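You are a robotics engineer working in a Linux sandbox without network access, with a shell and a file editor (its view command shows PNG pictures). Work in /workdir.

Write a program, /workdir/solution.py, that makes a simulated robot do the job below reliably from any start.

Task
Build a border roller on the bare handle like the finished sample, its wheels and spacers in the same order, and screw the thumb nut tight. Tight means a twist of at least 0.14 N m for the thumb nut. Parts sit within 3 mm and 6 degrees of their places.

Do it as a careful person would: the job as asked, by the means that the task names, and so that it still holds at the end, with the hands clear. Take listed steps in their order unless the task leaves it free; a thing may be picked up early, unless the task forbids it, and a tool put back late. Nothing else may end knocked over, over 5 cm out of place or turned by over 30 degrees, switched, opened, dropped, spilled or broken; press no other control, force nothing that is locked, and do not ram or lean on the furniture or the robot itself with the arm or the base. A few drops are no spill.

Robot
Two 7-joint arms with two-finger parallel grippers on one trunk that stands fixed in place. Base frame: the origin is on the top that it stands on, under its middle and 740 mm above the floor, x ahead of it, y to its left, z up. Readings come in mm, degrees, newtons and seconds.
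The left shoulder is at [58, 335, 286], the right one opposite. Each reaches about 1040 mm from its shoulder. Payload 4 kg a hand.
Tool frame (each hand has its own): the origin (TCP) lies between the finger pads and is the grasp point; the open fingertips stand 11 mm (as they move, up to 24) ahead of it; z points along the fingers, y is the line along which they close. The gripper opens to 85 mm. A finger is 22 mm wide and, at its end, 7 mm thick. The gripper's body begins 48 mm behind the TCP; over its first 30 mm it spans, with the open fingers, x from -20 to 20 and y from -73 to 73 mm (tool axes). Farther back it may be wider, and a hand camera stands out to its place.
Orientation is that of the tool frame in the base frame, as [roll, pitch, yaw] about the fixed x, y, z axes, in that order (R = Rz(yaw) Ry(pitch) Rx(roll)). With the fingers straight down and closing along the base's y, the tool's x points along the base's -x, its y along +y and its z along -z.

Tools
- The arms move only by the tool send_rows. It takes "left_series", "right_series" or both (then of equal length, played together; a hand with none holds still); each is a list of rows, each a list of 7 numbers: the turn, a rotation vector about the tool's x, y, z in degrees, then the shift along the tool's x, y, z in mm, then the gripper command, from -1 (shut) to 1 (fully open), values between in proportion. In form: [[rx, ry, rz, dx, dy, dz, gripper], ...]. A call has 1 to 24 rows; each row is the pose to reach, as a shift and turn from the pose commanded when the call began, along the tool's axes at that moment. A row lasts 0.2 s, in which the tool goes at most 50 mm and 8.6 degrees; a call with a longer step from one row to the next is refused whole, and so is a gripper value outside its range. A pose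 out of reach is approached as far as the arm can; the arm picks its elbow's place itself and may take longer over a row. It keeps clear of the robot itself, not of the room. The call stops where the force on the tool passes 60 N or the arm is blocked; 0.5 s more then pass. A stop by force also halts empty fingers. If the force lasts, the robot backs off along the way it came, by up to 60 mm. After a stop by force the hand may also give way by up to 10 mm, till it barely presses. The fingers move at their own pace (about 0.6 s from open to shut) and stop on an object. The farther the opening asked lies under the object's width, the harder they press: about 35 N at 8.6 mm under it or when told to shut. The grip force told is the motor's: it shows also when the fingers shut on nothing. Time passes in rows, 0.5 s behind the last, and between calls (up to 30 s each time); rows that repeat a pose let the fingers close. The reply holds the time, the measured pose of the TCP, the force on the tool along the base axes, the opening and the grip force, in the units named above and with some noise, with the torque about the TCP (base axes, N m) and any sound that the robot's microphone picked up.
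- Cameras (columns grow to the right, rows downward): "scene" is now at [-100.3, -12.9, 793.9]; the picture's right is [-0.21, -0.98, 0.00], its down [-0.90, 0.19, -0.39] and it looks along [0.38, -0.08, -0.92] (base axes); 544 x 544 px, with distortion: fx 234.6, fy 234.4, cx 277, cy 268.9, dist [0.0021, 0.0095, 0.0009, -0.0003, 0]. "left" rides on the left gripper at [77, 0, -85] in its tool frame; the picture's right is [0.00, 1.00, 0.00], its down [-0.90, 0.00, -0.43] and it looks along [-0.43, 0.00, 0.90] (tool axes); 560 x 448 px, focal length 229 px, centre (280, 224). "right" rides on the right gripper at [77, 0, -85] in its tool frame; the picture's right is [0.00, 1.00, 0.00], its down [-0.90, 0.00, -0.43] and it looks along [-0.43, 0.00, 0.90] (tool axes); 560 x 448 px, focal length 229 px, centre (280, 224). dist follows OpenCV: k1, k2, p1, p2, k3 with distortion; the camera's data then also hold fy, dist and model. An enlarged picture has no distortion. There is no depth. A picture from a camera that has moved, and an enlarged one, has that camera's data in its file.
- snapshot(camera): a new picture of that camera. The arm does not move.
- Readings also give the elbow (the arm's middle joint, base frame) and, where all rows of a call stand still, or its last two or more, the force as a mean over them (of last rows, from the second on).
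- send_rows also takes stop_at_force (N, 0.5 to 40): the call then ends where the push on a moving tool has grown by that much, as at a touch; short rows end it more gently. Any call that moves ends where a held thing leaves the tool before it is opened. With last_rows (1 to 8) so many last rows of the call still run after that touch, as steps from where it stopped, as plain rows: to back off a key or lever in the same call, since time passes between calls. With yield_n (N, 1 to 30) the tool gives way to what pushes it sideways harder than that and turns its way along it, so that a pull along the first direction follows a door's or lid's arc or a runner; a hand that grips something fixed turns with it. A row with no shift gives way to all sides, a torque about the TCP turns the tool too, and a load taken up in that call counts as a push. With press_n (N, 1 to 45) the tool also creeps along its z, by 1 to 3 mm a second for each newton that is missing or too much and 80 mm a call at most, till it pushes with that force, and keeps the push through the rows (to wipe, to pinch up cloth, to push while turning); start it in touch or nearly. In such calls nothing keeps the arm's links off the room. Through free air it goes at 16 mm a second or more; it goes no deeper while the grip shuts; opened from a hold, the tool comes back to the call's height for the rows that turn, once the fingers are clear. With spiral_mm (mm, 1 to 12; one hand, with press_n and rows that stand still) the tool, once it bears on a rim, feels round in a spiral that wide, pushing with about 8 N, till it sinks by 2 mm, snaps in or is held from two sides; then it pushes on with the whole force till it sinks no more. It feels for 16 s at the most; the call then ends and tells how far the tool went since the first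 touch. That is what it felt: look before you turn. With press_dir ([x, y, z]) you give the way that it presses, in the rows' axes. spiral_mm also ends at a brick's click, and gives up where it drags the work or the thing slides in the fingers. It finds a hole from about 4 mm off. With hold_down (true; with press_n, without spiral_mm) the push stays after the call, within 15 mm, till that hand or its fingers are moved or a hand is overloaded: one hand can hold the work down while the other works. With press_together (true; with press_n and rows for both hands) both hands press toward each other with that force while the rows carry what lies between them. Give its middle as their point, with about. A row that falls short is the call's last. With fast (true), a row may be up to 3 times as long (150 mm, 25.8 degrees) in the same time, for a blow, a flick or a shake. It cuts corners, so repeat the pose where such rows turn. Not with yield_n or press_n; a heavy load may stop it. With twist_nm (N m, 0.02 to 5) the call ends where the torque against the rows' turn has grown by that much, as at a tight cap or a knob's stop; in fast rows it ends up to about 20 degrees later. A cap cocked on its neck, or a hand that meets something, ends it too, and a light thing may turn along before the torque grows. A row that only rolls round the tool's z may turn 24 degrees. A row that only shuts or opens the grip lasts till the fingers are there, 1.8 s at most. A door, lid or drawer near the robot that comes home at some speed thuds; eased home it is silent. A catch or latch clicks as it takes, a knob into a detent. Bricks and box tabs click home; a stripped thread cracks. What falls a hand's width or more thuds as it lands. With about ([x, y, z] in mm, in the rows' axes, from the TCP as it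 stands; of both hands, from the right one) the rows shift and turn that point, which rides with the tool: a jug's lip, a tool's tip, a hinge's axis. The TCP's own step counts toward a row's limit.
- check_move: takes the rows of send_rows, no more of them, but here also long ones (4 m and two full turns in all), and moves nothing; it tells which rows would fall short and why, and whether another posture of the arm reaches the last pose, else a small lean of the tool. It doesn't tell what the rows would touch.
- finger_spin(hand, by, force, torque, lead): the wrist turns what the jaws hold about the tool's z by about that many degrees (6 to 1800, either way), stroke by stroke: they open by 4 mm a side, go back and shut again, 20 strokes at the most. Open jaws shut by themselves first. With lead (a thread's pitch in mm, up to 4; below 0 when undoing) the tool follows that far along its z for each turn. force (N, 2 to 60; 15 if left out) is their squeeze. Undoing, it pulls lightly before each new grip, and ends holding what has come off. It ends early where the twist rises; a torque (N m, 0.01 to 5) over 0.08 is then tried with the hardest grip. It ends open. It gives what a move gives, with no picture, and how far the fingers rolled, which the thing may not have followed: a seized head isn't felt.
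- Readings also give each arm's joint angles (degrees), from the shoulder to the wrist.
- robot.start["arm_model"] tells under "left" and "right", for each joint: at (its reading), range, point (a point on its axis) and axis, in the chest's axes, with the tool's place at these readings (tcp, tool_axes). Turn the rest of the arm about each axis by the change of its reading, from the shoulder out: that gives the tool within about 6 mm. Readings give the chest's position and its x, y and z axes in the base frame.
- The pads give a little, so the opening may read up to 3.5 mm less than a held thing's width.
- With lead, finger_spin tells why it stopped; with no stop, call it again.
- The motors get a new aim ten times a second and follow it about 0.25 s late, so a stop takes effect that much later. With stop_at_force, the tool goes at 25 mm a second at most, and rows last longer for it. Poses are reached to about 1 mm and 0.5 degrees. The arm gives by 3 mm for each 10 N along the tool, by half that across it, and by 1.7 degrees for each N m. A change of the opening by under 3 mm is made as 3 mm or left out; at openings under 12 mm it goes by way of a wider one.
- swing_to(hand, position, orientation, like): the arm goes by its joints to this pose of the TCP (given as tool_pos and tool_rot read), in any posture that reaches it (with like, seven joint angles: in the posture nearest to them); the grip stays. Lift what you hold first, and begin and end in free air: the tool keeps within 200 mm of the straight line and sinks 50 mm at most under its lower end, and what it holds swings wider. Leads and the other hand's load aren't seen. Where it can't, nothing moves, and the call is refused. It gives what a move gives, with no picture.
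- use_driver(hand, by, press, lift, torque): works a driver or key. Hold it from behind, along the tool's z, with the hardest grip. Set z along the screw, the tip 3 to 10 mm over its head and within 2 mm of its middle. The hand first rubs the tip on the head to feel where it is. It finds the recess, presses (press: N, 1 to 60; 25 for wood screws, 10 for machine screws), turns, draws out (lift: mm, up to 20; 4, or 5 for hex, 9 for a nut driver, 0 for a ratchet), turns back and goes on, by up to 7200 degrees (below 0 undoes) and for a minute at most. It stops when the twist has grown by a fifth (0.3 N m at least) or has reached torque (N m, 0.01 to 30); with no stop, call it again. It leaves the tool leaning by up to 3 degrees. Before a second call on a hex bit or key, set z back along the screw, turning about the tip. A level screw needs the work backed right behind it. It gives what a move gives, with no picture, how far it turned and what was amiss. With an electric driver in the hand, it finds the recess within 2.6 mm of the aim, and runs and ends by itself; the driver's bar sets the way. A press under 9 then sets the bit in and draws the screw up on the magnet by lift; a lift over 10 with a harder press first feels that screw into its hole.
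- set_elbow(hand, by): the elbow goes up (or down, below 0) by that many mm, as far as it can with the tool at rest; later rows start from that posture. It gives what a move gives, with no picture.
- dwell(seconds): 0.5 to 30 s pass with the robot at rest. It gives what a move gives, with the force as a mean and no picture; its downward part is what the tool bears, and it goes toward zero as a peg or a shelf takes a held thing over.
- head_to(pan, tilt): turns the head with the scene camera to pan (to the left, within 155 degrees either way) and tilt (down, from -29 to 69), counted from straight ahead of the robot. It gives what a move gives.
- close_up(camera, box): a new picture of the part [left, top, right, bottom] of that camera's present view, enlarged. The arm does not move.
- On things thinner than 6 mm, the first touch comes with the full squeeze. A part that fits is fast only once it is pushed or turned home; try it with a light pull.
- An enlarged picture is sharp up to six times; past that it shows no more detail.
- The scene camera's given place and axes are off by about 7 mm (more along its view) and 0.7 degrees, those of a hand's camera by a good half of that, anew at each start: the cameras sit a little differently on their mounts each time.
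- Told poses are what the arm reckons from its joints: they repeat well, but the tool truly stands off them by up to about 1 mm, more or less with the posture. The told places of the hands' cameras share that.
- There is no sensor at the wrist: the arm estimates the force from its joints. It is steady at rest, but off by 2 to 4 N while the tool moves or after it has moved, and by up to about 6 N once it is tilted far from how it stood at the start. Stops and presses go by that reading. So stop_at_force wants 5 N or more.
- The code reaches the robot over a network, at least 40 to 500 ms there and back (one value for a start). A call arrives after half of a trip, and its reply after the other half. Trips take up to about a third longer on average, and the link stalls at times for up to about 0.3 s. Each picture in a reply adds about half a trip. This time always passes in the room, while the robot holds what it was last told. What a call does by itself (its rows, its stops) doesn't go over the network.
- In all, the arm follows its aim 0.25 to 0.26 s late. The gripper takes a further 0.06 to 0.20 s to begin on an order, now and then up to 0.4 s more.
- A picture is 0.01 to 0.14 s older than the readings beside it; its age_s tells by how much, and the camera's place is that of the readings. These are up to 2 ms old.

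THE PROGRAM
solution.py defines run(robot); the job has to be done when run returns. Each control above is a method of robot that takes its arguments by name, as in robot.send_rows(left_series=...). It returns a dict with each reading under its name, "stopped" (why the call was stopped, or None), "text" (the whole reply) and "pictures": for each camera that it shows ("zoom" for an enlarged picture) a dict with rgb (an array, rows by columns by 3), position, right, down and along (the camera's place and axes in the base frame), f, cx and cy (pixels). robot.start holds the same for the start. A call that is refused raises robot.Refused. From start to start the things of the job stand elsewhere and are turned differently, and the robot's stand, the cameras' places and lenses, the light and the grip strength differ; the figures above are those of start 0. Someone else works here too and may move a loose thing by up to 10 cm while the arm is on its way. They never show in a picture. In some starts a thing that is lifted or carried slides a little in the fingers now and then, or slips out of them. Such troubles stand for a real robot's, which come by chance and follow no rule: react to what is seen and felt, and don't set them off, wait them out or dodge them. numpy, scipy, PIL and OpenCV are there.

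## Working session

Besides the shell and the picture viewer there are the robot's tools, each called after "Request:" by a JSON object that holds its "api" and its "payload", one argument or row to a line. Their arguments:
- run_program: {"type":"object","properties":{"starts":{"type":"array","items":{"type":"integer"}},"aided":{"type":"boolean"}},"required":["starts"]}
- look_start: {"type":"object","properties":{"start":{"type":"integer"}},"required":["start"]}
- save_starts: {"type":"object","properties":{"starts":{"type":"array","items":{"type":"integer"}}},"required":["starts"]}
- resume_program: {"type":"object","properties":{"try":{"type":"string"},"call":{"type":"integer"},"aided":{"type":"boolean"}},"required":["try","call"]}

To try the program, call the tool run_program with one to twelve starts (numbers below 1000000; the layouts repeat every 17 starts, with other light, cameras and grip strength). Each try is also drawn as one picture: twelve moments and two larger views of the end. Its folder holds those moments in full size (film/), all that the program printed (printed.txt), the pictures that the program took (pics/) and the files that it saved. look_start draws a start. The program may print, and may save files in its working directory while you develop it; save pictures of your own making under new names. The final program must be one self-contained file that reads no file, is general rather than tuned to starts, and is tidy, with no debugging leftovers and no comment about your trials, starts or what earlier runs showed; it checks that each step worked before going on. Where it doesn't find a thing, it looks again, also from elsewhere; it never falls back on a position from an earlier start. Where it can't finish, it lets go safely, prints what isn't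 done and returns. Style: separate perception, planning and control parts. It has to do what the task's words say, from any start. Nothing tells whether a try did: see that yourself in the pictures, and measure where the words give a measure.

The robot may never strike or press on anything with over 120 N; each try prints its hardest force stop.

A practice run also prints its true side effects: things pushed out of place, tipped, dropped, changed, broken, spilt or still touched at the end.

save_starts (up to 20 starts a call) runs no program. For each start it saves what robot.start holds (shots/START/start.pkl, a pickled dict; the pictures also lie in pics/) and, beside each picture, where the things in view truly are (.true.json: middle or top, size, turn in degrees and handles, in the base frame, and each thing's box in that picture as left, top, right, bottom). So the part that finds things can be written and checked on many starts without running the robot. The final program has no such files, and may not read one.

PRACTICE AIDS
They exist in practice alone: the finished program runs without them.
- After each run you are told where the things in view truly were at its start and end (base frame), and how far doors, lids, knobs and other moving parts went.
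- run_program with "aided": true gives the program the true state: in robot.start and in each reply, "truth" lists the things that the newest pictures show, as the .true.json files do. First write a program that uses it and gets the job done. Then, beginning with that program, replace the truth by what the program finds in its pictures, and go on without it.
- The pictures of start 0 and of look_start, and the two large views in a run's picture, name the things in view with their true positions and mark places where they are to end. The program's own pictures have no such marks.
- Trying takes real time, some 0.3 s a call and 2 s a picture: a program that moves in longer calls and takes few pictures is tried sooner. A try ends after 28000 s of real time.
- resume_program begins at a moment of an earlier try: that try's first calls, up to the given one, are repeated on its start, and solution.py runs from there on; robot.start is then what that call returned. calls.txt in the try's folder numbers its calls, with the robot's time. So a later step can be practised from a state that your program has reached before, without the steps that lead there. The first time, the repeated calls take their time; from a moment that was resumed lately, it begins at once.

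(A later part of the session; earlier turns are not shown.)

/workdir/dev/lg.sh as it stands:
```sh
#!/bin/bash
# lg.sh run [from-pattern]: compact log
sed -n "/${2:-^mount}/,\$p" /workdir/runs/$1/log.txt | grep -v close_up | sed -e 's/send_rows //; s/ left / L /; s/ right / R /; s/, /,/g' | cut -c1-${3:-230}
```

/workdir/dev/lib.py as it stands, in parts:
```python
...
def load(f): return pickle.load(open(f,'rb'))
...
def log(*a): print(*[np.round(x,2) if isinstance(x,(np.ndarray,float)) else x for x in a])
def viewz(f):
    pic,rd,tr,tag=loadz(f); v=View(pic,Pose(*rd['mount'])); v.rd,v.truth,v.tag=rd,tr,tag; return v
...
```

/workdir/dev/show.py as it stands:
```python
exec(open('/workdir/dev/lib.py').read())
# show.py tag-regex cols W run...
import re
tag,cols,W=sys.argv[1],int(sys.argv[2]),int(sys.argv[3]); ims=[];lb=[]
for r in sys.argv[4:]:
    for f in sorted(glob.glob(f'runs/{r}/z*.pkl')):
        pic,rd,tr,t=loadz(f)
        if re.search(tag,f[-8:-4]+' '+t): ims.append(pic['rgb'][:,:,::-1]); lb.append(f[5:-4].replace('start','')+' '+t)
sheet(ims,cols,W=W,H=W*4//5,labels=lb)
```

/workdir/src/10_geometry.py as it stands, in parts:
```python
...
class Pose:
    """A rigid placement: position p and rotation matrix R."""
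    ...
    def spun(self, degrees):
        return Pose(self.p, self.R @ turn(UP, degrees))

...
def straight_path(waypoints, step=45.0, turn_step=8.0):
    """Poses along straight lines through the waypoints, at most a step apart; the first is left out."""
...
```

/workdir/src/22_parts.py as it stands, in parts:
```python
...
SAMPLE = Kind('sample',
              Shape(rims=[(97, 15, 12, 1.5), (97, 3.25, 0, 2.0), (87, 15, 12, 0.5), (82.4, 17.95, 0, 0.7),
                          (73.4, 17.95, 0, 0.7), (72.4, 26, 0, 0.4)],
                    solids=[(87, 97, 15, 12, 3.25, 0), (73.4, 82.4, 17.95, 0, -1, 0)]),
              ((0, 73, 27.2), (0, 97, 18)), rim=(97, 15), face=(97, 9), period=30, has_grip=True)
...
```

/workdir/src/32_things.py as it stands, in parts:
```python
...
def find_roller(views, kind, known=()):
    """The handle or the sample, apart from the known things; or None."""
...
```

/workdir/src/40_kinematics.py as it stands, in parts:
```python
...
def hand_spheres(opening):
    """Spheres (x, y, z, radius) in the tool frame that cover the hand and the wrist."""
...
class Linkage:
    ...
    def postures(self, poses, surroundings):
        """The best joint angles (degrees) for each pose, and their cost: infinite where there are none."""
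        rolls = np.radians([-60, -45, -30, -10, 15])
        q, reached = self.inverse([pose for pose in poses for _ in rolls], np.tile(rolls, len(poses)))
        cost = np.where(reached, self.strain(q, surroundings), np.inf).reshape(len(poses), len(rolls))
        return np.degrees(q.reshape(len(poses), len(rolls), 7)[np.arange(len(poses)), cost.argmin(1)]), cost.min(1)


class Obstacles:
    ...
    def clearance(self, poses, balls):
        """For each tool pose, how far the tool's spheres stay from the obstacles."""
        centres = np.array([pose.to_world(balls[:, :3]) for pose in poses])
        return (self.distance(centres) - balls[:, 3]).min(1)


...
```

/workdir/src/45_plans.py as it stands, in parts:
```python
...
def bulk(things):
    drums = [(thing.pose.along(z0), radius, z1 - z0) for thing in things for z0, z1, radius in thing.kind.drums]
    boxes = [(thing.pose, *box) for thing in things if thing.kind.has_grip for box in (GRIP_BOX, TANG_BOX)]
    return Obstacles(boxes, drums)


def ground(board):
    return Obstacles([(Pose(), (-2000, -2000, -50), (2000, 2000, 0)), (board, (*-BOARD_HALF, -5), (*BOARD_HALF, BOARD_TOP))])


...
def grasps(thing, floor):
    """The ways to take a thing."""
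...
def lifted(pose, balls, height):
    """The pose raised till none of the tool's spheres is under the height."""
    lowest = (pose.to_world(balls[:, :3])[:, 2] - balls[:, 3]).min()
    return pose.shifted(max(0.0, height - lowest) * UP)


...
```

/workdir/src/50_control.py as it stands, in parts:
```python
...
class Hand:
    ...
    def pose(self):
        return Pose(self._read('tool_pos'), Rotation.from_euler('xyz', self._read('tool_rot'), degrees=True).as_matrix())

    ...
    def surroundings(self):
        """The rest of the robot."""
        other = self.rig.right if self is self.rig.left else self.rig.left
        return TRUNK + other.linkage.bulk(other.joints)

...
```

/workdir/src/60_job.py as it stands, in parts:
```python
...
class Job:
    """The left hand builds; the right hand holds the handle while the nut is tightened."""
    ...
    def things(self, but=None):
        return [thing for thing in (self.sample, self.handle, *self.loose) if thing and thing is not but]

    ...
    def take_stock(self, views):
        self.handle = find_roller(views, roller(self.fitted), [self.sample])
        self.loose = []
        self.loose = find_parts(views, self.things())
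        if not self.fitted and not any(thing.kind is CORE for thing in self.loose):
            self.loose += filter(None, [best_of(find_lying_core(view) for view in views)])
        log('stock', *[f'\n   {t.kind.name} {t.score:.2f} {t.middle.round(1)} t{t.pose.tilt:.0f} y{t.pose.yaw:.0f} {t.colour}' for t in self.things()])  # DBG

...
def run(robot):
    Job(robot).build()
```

```bash
cd /workdir && dev/lg.sh 019_start4 '^seat end' 230 | head -42 | cut -c1-230 | sed 's/ q \[[-0-9,]*\]//'; grep ^seat runs/019_start4/log.txt | cut -c1-120; echo; dev/lg.sh 019_start0 '^stock' 170 | grep -v '^# [0-9]* [0-9.]* L  ' | head -48
```

```text
seat end collar [ 0.06 -0.06 -0.  ] (0.87,array([ 0.51,-0.22, 1.23]),0.3)
option 0.1 [443.96  52.54  34.93] lean 0 yaw 120 open 47
# 150 296.1 L  [444.0,52.7,126.8] [180.0,-0.2,-60.1] F [-0.2,-1.2,1.1] T [0.19,0.17,0.13] w 84.7 0.1 
again thumb nut (0.91,array([443.01, 52.91,  8.01]),0.0,15.0)
option 0.0 [443.01  52.91  34.93] lean 0 yaw 120 open 47
# 152 299.0 L  [442.7,52.4,74.8] [179.9,-0.1,-60.1] F [0.0,-1.0,0.3] T [0.19,0.07,0.07] w 46.9 0.1 
again thumb nut (0.92,array([442.85, 52.74,  8.54]),0.1,15.0)
# 154 300.8 L  [442.9,52.5,56.7] [180.0,-0.2,-60.1] F [-2.0,0.5,3.0] T [-0.03,-0.17,0.02] w 46.9 0.1 
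# 155 302.8 L {'stop_at_force': 7.0} [442.6,52.7,35.1] [180.0,-0.2,-60.1] F [-2.0,-1.9,1.7] T [0.37,-0.34,0.05] w 46.9 0.0 
# 156 304.5 L  [443.3,53.2,35.2] [179.6,0.0,-60.1] F [-0.2,-2.1,3.0] T [0.38,0.01,0.01] w 28.8 25.3 
# 157 305.8 L  [442.4,52.9,67.5] [179.6,0.0,-60.0] F [-0.1,-1.3,-1.5] T [0.19,-0.04,0.01] w 28.8 25.5 
option 0.0 [416.65 101.97 117.5 ] lean 0 yaw 126 open 45
# 158 308.4 L  [388.3,140.8,136.3] [179.7,0.0,-54.1] F [-0.5,-1.8,0.3] T [0.26,-0.1,0.08] w 28.8 25.7 
spindle 0.6 [416.06 101.88  92.75] 0.21 25.2
held 0.89 [ 0.78 -0.98 26.62] [  0.01   0.58 -57.3 ] was [ 0.17  0.43 26.67] [ -0.03   0.29 -57.3 ]
# 161 311.9 L  [414.9,101.6,130.3] [179.7,0.0,-54.1] F [0.4,-1.0,0.7] T [0.07,0.07,0.11] w 28.8 25.8 
# 162 314.9 L {'stop_at_force': 5} [415.0,102.1,123.7] [179.7,0.0,-54.1] F [0.7,-1.0,2.0] T [0.07,0.02,0.12] w 28.8 25.8 stopped in row 10 (left hand): the force on the tool changed by as much as was aske
nut above home [-0.02  0.    6.32]
# 163 366.6 finger_spin L {'by': 720.0,'lead': 1.0,'torque': 0.06} [413.6,102.2,122.8] [-179.8,-0.6,125.8] F [-0.8,1.0,2.7] T [-0.13,0.05,0.02] w 44.4 0.0 fingers rolled: 720.0 | strokes: 5
# 164 367.8 L  [413.2,102.6,138.8] [-179.9,-0.6,125.8] F [-0.2,-2.5,1.4] T [0.44,0.11,-0.04] w 44.4 0.0 
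# 165 369.5 L  [416.2,102.1,144.5] [-179.9,0.1,125.8] F [0.1,0.4,0.0] T [-0.11,0.13,-0.08] w 85.1 0.0 
seat thumb nut [0. 0. 0.] (0.92,array([-0.7 ,-0.41, 4.87]),0.9)
option 7.2 [307.13  26.39  35.4 ] lean 30 yaw 35 open 48
# 167 375.4 R  [288.5,15.6,70.0] [180.0,29.9,-145.1] F [-1.1,-0.6,-1.1] T [0.27,-0.14,-0.13] w 48.0 0.0 
# 168 376.5 R  [296.4,20.1,53.9] [180.0,29.9,-145.1] F [-2.6,-0.1,-0.8] T [0.23,-0.38,-0.11] w 48.0 0.1 
# 169 378.5 R {'stop_at_force': 7.0} [306.5,26.3,35.6] [180.0,29.9,-145.1] F [-1.9,-1.5,0.3] T [0.38,-0.31,-0.05] w 48.0 0.1 
# 170 380.6 R  [306.3,26.3,35.7] [180.0,29.9,-145.1] F [-2.0,-1.4,0.4] T [0.37,-0.32,-0.06] w 0.0 20.9 
# 171 382.6 R  [306.3,26.3,35.7] [180.0,29.9,-145.1] F [-2.0,-1.4,0.4] T [0.35,-0.33,-0.09] w 47.5 0.1 
TROUBLE the fingers missed the handle
# 172 384.6 R  [306.3,26.3,35.7] [180.0,29.9,-145.1] F [-1.9,-1.3,0.4] T [0.36,-0.31,-0.06] w 69.5 0.0 
# 173 385.8 R  [287.7,13.9,75.0] [179.9,30.2,-145.1] F [2.2,-0.4,-3.5] T [0.38,0.18,-0.07] w 69.5 0.0 
# 174 390.7 R  [379.4,-470.4,299.6] [179.9,-0.1,120.2] F [-1.7,-0.4,-1.1] T [0.13,-0.02,0.05] w 69.5 0.0 
# 175 394.9 L  [577.6,314.5,299.7] [-179.7,-0.1,-134.9] F [-1.8,-1.4,0.0] T [0.17,-0.34,0.06] w 85.1 0.1 
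# 177 397.7 L  [467.9,204.3,299.7] [179.9,0.0,-135.0] F [-0.6,-1.2,1.9] T [0.21,-0.09,0.08] w 85.1 0.1 
# 179 400.5 L  [358.7,94.9,299.9] [179.9,0.0,-134.9] F [0.4,-0.1,1.8] T [0.07,0.08,-0.02] w 85.1 0.0 
# 181 403.4 L  [249.4,-14.9,299.3] [179.9,0.0,-134.9] F [0.2,0.5,1.8] T [0.02,0.05,0.01] w 85.1 0.0 
# 183 406.1 L  [139.1,-123.6,300.1] [179.9,0.0,-134.9] F [-0.7,-1.3,2.1] T [0.25,0.08,0.07] w 85.1 0.1 
stock 
   sample 0.76 [443.2 222.5  56.5] t0 y45 None 
   handle 0.54 [416.  101.5  54. ] t0 y101 None
option 1.7 [403.53 163.22  33.84] lean 0 yaw 101 open 48
# 185 427.1 L  [404.3,163.2,127.2] [179.9,0.0,-78.8] F [-1.8,-1.5,2.4] T [0.26,-0.27,0.08] w 85.1 0.1 
seat core [0.7  0.84 0.  ] (0.82, array([-0.01, -0.25,  1.35]), 0.2)
seat wheel [ 0.08  0.02 -0.  ] (0.78, array([ 0.66, -0.19,  0.52]), 0.5)
seat spacer [-0.29  0.13 -0.  ] (0.75, array([-0.3 ,  0.39, -0.54]), 0.7)
seat wheel [0.15 0.04 0.  ] (0.79, array([ 0.5 ,  0.36, -0.19]), 0.2)
seat spacer [-0.79  0.23 -0.  ] (0.72, array([ 0.56,  0.4 , -0.64]), 0.4)
seat wheel [ 0.15 -0.34 -0.  ] (0.81, array([ 0.5 , -0.12, -0.03]), 0.8)
seat end collar [ 0.06 -0.06 -0.  ] (0.87, array([ 0.51, -0.22,  1.23]), 0.3)
seat thumb nut [0. 0. 0.] (0.92, array([-0.7 , -0.41,  4.87]), 0.9)

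stock 
   sample 0.85 [407.6 185.2  56.4] t0 y46 None 
   handle 0.77 [384.2 -20.7  54. ] t0 y132 None 
   spacer 0.75 [524.3 176.4  12.5] t0 y41 [66.  65.5 66. ] 
   thumb nut 0.94 [427.5  97.6  15. ] t0 y12 [148. 113.  36.] 
   wheel 0.82 [546.   86.   13.3] t18 y54 [252. 156. 179.] 
   wheel 0.80 [191.3 -40.3  15. ] t0 y41 [197.5 161.5  58. ] 
   spacer 0.79 [ 96.3 -10.8   4.5] t0 y49 [43.5 43.5 44. ] 
   core 0.88 [138.5  40.5  32.3] t0 y71 [187. 183. 172.] 
   wheel 0.80 [ 168.3 -162.2   15. ] t0 y11 [ 83.  151.5 100. ] 
   end collar 0.94 [ 140.8 -227.6   12.5] t0 y-0 [183.5 185.  184. ]
option 0.6 [342.2   26.26  33.85] lean 0 yaw 132 open 48
again handle (0.67,array([383.44,-20.54,  8.  ]),0.0,131.6)
option 0.0 [341.59  26.55  33.85] lean 0 yaw 132 open 48
again handle (0.69,array([383.66,-20.84,  7.99]),0.0,131.6)
# 33 66.6 L {'stop_at_force': 7.0} [342.2,26.0,33.8] [-180.0,0.0,-48.5] F [-1.6,1.2,1.9] T [-0.26,-0.16,-0.09] w 48.4 0.0 q [37,39,-14,112,17,31,-15] 
option 0.7 [337.77 -54.79  33.75] lean 0 yaw 210 open 46
# 38 76.2 L {'stop_at_force': 7.0} [338.2,-55.2,33.9] [-179.9,0.0,29.9] F [2.0,-1.1,2.7] T [0.05,0.37,0.0] w 30.0 34.8 q [54,43,1,100,-1,37,-83] 
again handle (0.65,array([391.69,-25.03,  8.  ]),0.0,-150.0)
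option 0.6 [138.48  40.53  63.19] lean 0 yaw 191 open 34
again core (0.85,array([137.93, 40.19,  0.01]),0.0,71.7)
option 0.5 [137.9   40.18  63.19] lean 0 yaw 192 open 34
again core (0.86,array([138.12, 40.13,  0.01]),0.0,71.5)
# 48 89.5 L {'stop_at_force': 7.0} [138.2,40.0,62.7] [180.0,-0.1,11.5] F [0.2,0.4,0.7] T [-0.11,0.1,-0.02] w 34.3 0.0 q [72,26,-4,132,5,22,-91] 
option 0.1 [391.93 -25.21  79.48] lean 0 yaw 200 open 32
spindle 0.55 [391.77 -24.99  92.94] 0.11 0.0
held 0.8 [-0.43  0.64 61.92] [  0.15  -0.38 -57.3 ] was [-0.24 -0.27 62.89] [  0.07   0.01 -57.3 ]
# 55 102.5 L {'stop_at_force': 7.0} [391.5,-24.5,95.1] [-179.6,0.1,19.9] F [-1.5,-0.5,-0.2] T [0.01,-0.17,0.11] w 16.0 34.5 q [48,38,1,95,-1,48,-66] 
# 56 104.4 L {'stop_at_force': 7.0} [392.0,-25.2,79.0] [-179.6,0.0,19.9] F [-0.4,0.5,3.0] T [-0.03,-0.05,0.07] w 16.0 34.6 q [48,39,1,96,-1,45,-66] 
short 0.54
seat core [4.36 5.72 0.  ] None
TROUBLE the core is not on its seat
stock 
   sample 0.85 [407.6 185.2  56.4] t0 y46 None 
   handle 0.62 [392.2 -24.8  54. ] t0 y-150 None 
   spacer 0.78 [524.2 176.2  12.5] t0 y42 [64.  64.  64.5] 
   thumb nut 0.94 [427.5  97.9  15. ] t0 y42 [147.5 113.   36. ] 
   wheel 0.84 [546.   86.2  13.1] t18 y54 [255. 161. 184.] 
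   spacer 0.81 [ 96.1 -10.8   4.5] t0 y48 [46. 45. 46.] 
   wheel 0.82 [ 168.  -162.2   15. ] t0 y12 [ 86.  155.5 102.5] 
   wheel 0.82 [190.9 -40.3  15. ] t0 y40 [204.  166.5  60. ] 
   end collar 0.94 [ 140.7 -227.5   12.5] t0 y-40 [182. 184. 182.] 
   core 0.69 [377.7 175.6  12.5] t102 y117 [183. 178. 166.]
TROUBLE the L hand has no room to work
stock 
   sample 0.85 [407.6 185.2  56.4] t0 y46 None 
   handle 0.54 [392.  -25.3  54. ] t0 y-150 None 
   spacer 0.77 [524.4 176.5  12.5] t0 y42 [66.5 66.5 66.5] 
```

```bash
cd /workdir && dev/lg.sh 019_start4 '^TROUBLE' 150 | grep -v '^# ' | head -14;  dev/lg.sh 019_start1 '^stock' 150 | grep -v '^# ' | head -13; python3 dev/show.py 'again handle' 4 460 '019_start4' '019_start0'
```

```text
TROUBLE the fingers missed the handle
stock 
   sample 0.76 [443.2 222.5  56.5] t0 y45 None 
   handle 0.54 [416.  101.5  54. ] t0 y101 None
option 1.7 [403.53 163.22  33.84] lean 0 yaw 101 open 48
again handle (0.58,array([415.59,101.55,  8.01]),0.0,101.6)
option 1.4 [402.96 163.27  33.85] lean 0 yaw 102 open 48
again handle None
TROUBLE the handle is not where it was
stock 
   sample 0.76 [443.2 222.5  56.5] t0 y45 None 
   handle 0.55 [416.2 101.3  54. ] t0 y102 None
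option 1.6 [403.52 162.98  33.85] lean 0 yaw 102 open 48
again handle (0.58,array([415.39,101.48,  8.01]),0.0,101.5)
stock 
   sample 0.82 [440.6 222.9  56.5] t0 y45 None 
   handle 0.67 [387.6 152.2  54. ] t0 y-136 None 
   wheel 0.83 [619.5 226.8  15. ] t0 y40 [211.  132.  156.5] 
   thumb nut 0.85 [477.   49.6  15. ] t0 y12 [200.5 156.5  52.5] 
   spacer 0.82 [551.7 103.8  12.5] t0 y15 [83.  82.5 83. ] 
   wheel 0.82 [395.9 -64.7  13.3] t15 y34 [246. 207.  82.] 
   spacer 0.79 [139.1  32.4   4.5] t0 y14 [49. 49. 49.] 
   end collar 0.91 [ 79.6 -99.9  12.5] t0 y0 [161. 158. 155.] 
   wheel 0.82 [ 218.1 -195.3   15. ] t0 y38 [ 88.  158.5 112. ] 
   core 0.85 [173.7  91.4  14.6] t98 y-110 [182.  177.  164.5]
TROUBLE the L hand has no room to work
stock 
```

View /workdir/dev/m.png

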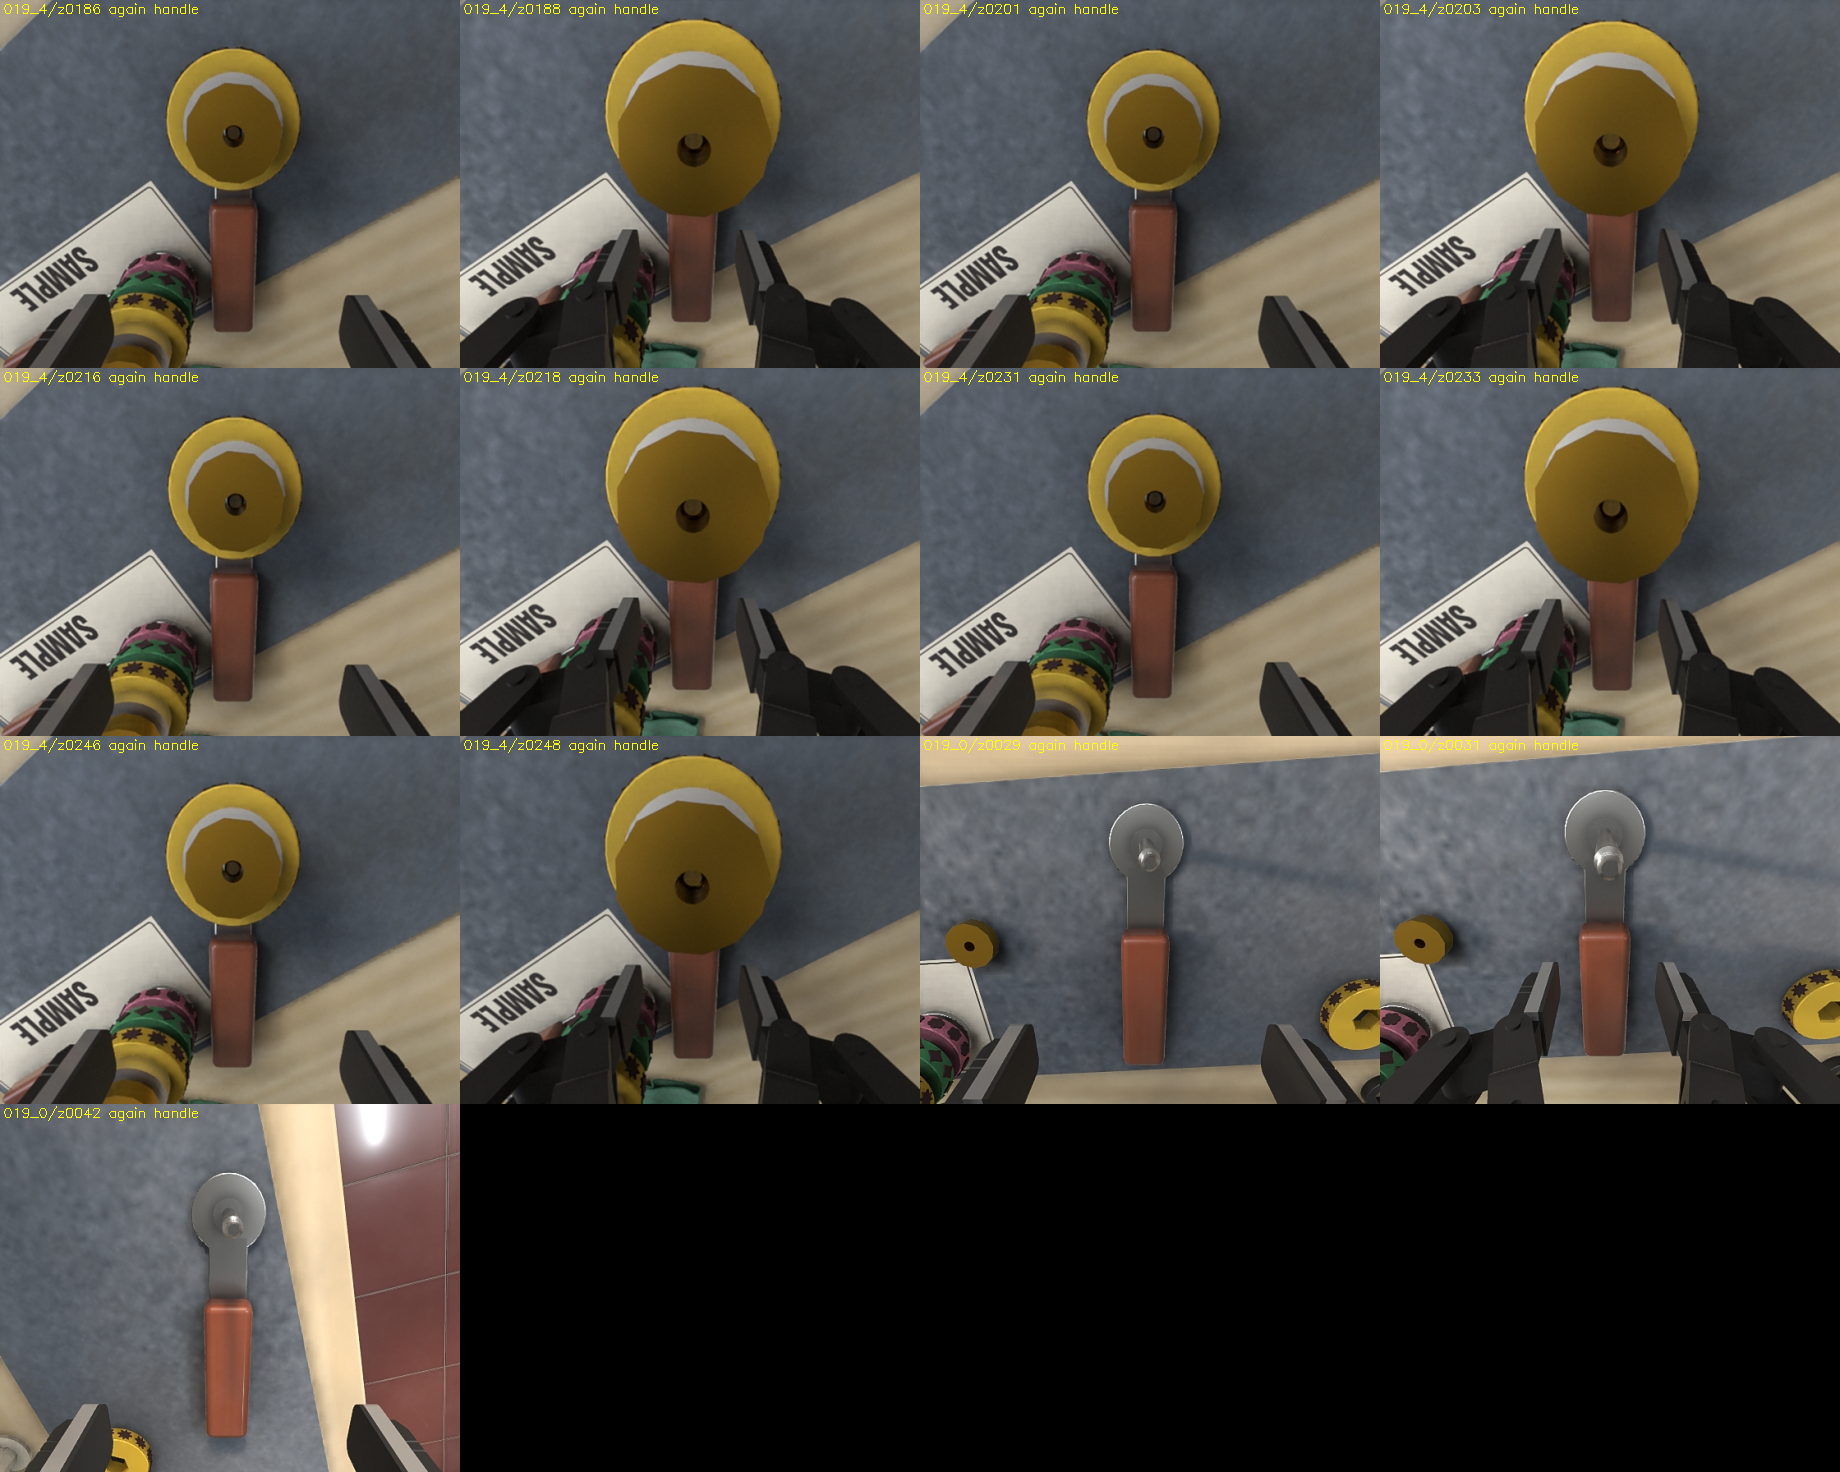

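```bash
cd /workdir && cat >> dev/lib.py <<'E'
class FakeRobot:
    class Refused(Exception): pass
    def __init__(s,n): s.start=load(f'/workdir/shots/{n}/start.pkl')
def fake_job(run,n=None):
    """job with the readings of the last close-up of a run"""
    vs=[viewz(f) for f in sorted(glob.glob(f'/workdir/runs/{run}/z*.pkl'))]
    j=Job(FakeRobot(int(run.split('start')[1])%17)); v=vs[-1] if n is None else vs[n]
    j.rig.readings=v.rd; j.hand.mount=Pose(*vs[-1].rd['mount']); j.hand.aim=j.hand.pose; j.holder.aim=j.holder.pose
    l=[l for l in open(f'/workdir/runs/{run}/log.txt') if l.startswith('board')][0].replace('[',' ').replace(']',' ').split()
    j.board=Pose([float(x) for x in l[1:4]]).spun(float(l[4]))
    return j,vs
E
cat > dev/t17.py <<'E'
exec(open('/workdir/dev/lib.py').read())
j,vs=fake_job('019_start1')
sv=vs[-5:]
j.sample=find_roller(sv,SAMPLE); j.take_stock(sv)
pickle.dump([(t.kind.name,t.pose.p,t.pose.R) for t in j.things()],open('dev/things1.pkl','wb'))
c=j.loose[-1]; print(c.pose.p,c.pose.axis)
for o in grasps(c,ground(j.board)):
    b=hand_spheres(o.opening); way=straight_path([o.entry,o.pose],step=15)+[o.entry,lifted(o.entry,b,116)]
    print(round(o.cost,1),o.pose.p,o.pose.axis,o.pose.R[:,0],ground(j.board).clearance([o.pose],b),bulk(j.things()).clearance(way,b).min().round(1),j.hand.surroundings.clearance(way,b).min().round(1),j.hand.linkage.postures([o.pose,o.entry],j.hand.surroundings)[1])
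E
python3 dev/t17.py | tail -32
```

```text
stock 
   sample 0.83 [440.6 222.3  56.5] t0 y45 None 
   handle 0.69 [387.3 152.6  54. ] t0 y-136 None 
   wheel 0.84 [619.6 226.9  15. ] t0 y40 [224.  140.  165.5] 
   thumb nut 0.85 [476.8  49.5  15. ] t0 y12 [205.5 161.5  54. ] 
   spacer 0.83 [551.5 103.6  12.5] t0 y16 [85.  85.  85.5] 
   wheel 0.83 [396.2 -64.7  13.6] t15 y34 [239.  201.5  79.5] 
   spacer 0.74 [139.2  32.4   4.5] t0 y14 [52.  51.  51.5] 
   end collar 0.92 [ 79.7 -99.8  12.5] t0 y0 [159.5 157.  154. ] 
   wheel 0.80 [ 218.2 -195.3   15. ] t0 y38 [ 87.5 155.  110. ] 
   core 0.87 [173.7  91.3  14.6] t98 y-110 [187.  182.5 170. ]
[195.32  67.73  19.09] [-0.67  0.73 -0.14]
8.0 [154.87 111.95  25.08] [ 0.52 -0.57 -0.64] [ 0.43 -0.47  0.77] [2.61] 7.7 66.9 [inf inf]
9.7 [156.42 110.26  28.85] [ 0.43 -0.47 -0.77] [ 0.52 -0.57  0.64] [4.91] 7.7 62.1 [inf inf]
11.3 [158.38 108.11  32.16] [ 0.34 -0.37 -0.87] [ 0.58 -0.64  0.5 ] [7.37] 7.7 53.9 [inf inf]
12.7 [160.22 106.11  34.42] [ 0.25 -0.28 -0.93] [ 0.63 -0.68  0.37] [9.41] 7.7 47.2 [inf inf]
8.0 [154.87 111.95  25.08] [ 0.52 -0.57 -0.64] [-0.43  0.47 -0.77] [2.61] 7.7 66.9 [inf inf]
9.7 [156.42 110.26  28.85] [ 0.43 -0.47 -0.77] [-0.52  0.57 -0.64] [4.91] 7.7 62.1 [inf inf]
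11.3 [158.38 108.11  32.16] [ 0.34 -0.37 -0.87] [-0.58  0.64 -0.5 ] [7.37] 7.7 53.9 [inf inf]
12.7 [160.22 106.11  34.42] [ 0.25 -0.28 -0.93] [-0.63  0.68 -0.37] [9.41] 7.7 47.2 [inf inf]
9.5 [154.87 111.95  25.08] [ 0.52 -0.57 -0.64] [ 0.43 -0.47  0.77] [2.14] 3.2 69.3 [inf inf]
11.2 [156.42 110.26  28.85] [ 0.43 -0.47 -0.77] [ 0.52 -0.57  0.64] [4.34] 3.2 63.2 [inf inf]
12.8 [158.38 108.11  32.16] [ 0.34 -0.37 -0.87] [ 0.58 -0.64  0.5 ] [6.73] 3.3 53.9 [inf inf]
14.2 [160.22 106.11  34.42] [ 0.25 -0.28 -0.93] [ 0.63 -0.68  0.37] [8.72] 3.2 47.2 [inf inf]
9.5 [154.87 111.95  25.08] [ 0.52 -0.57 -0.64] [-0.43  0.47 -0.77] [2.14] 3.2 69.3 [inf inf]
11.2 [156.42 110.26  28.85] [ 0.43 -0.47 -0.77] [-0.52  0.57 -0.64] [4.34] 3.2 63.2 [inf inf]
12.8 [158.38 108.11  32.16] [ 0.34 -0.37 -0.87] [-0.58  0.64 -0.5 ] [6.73] 3.3 53.9 [inf inf]
14.2 [160.22 106.11  34.42] [ 0.25 -0.28 -0.93] [-0.63  0.68 -0.37] [8.72] 3.2 47.2 [inf inf]
```

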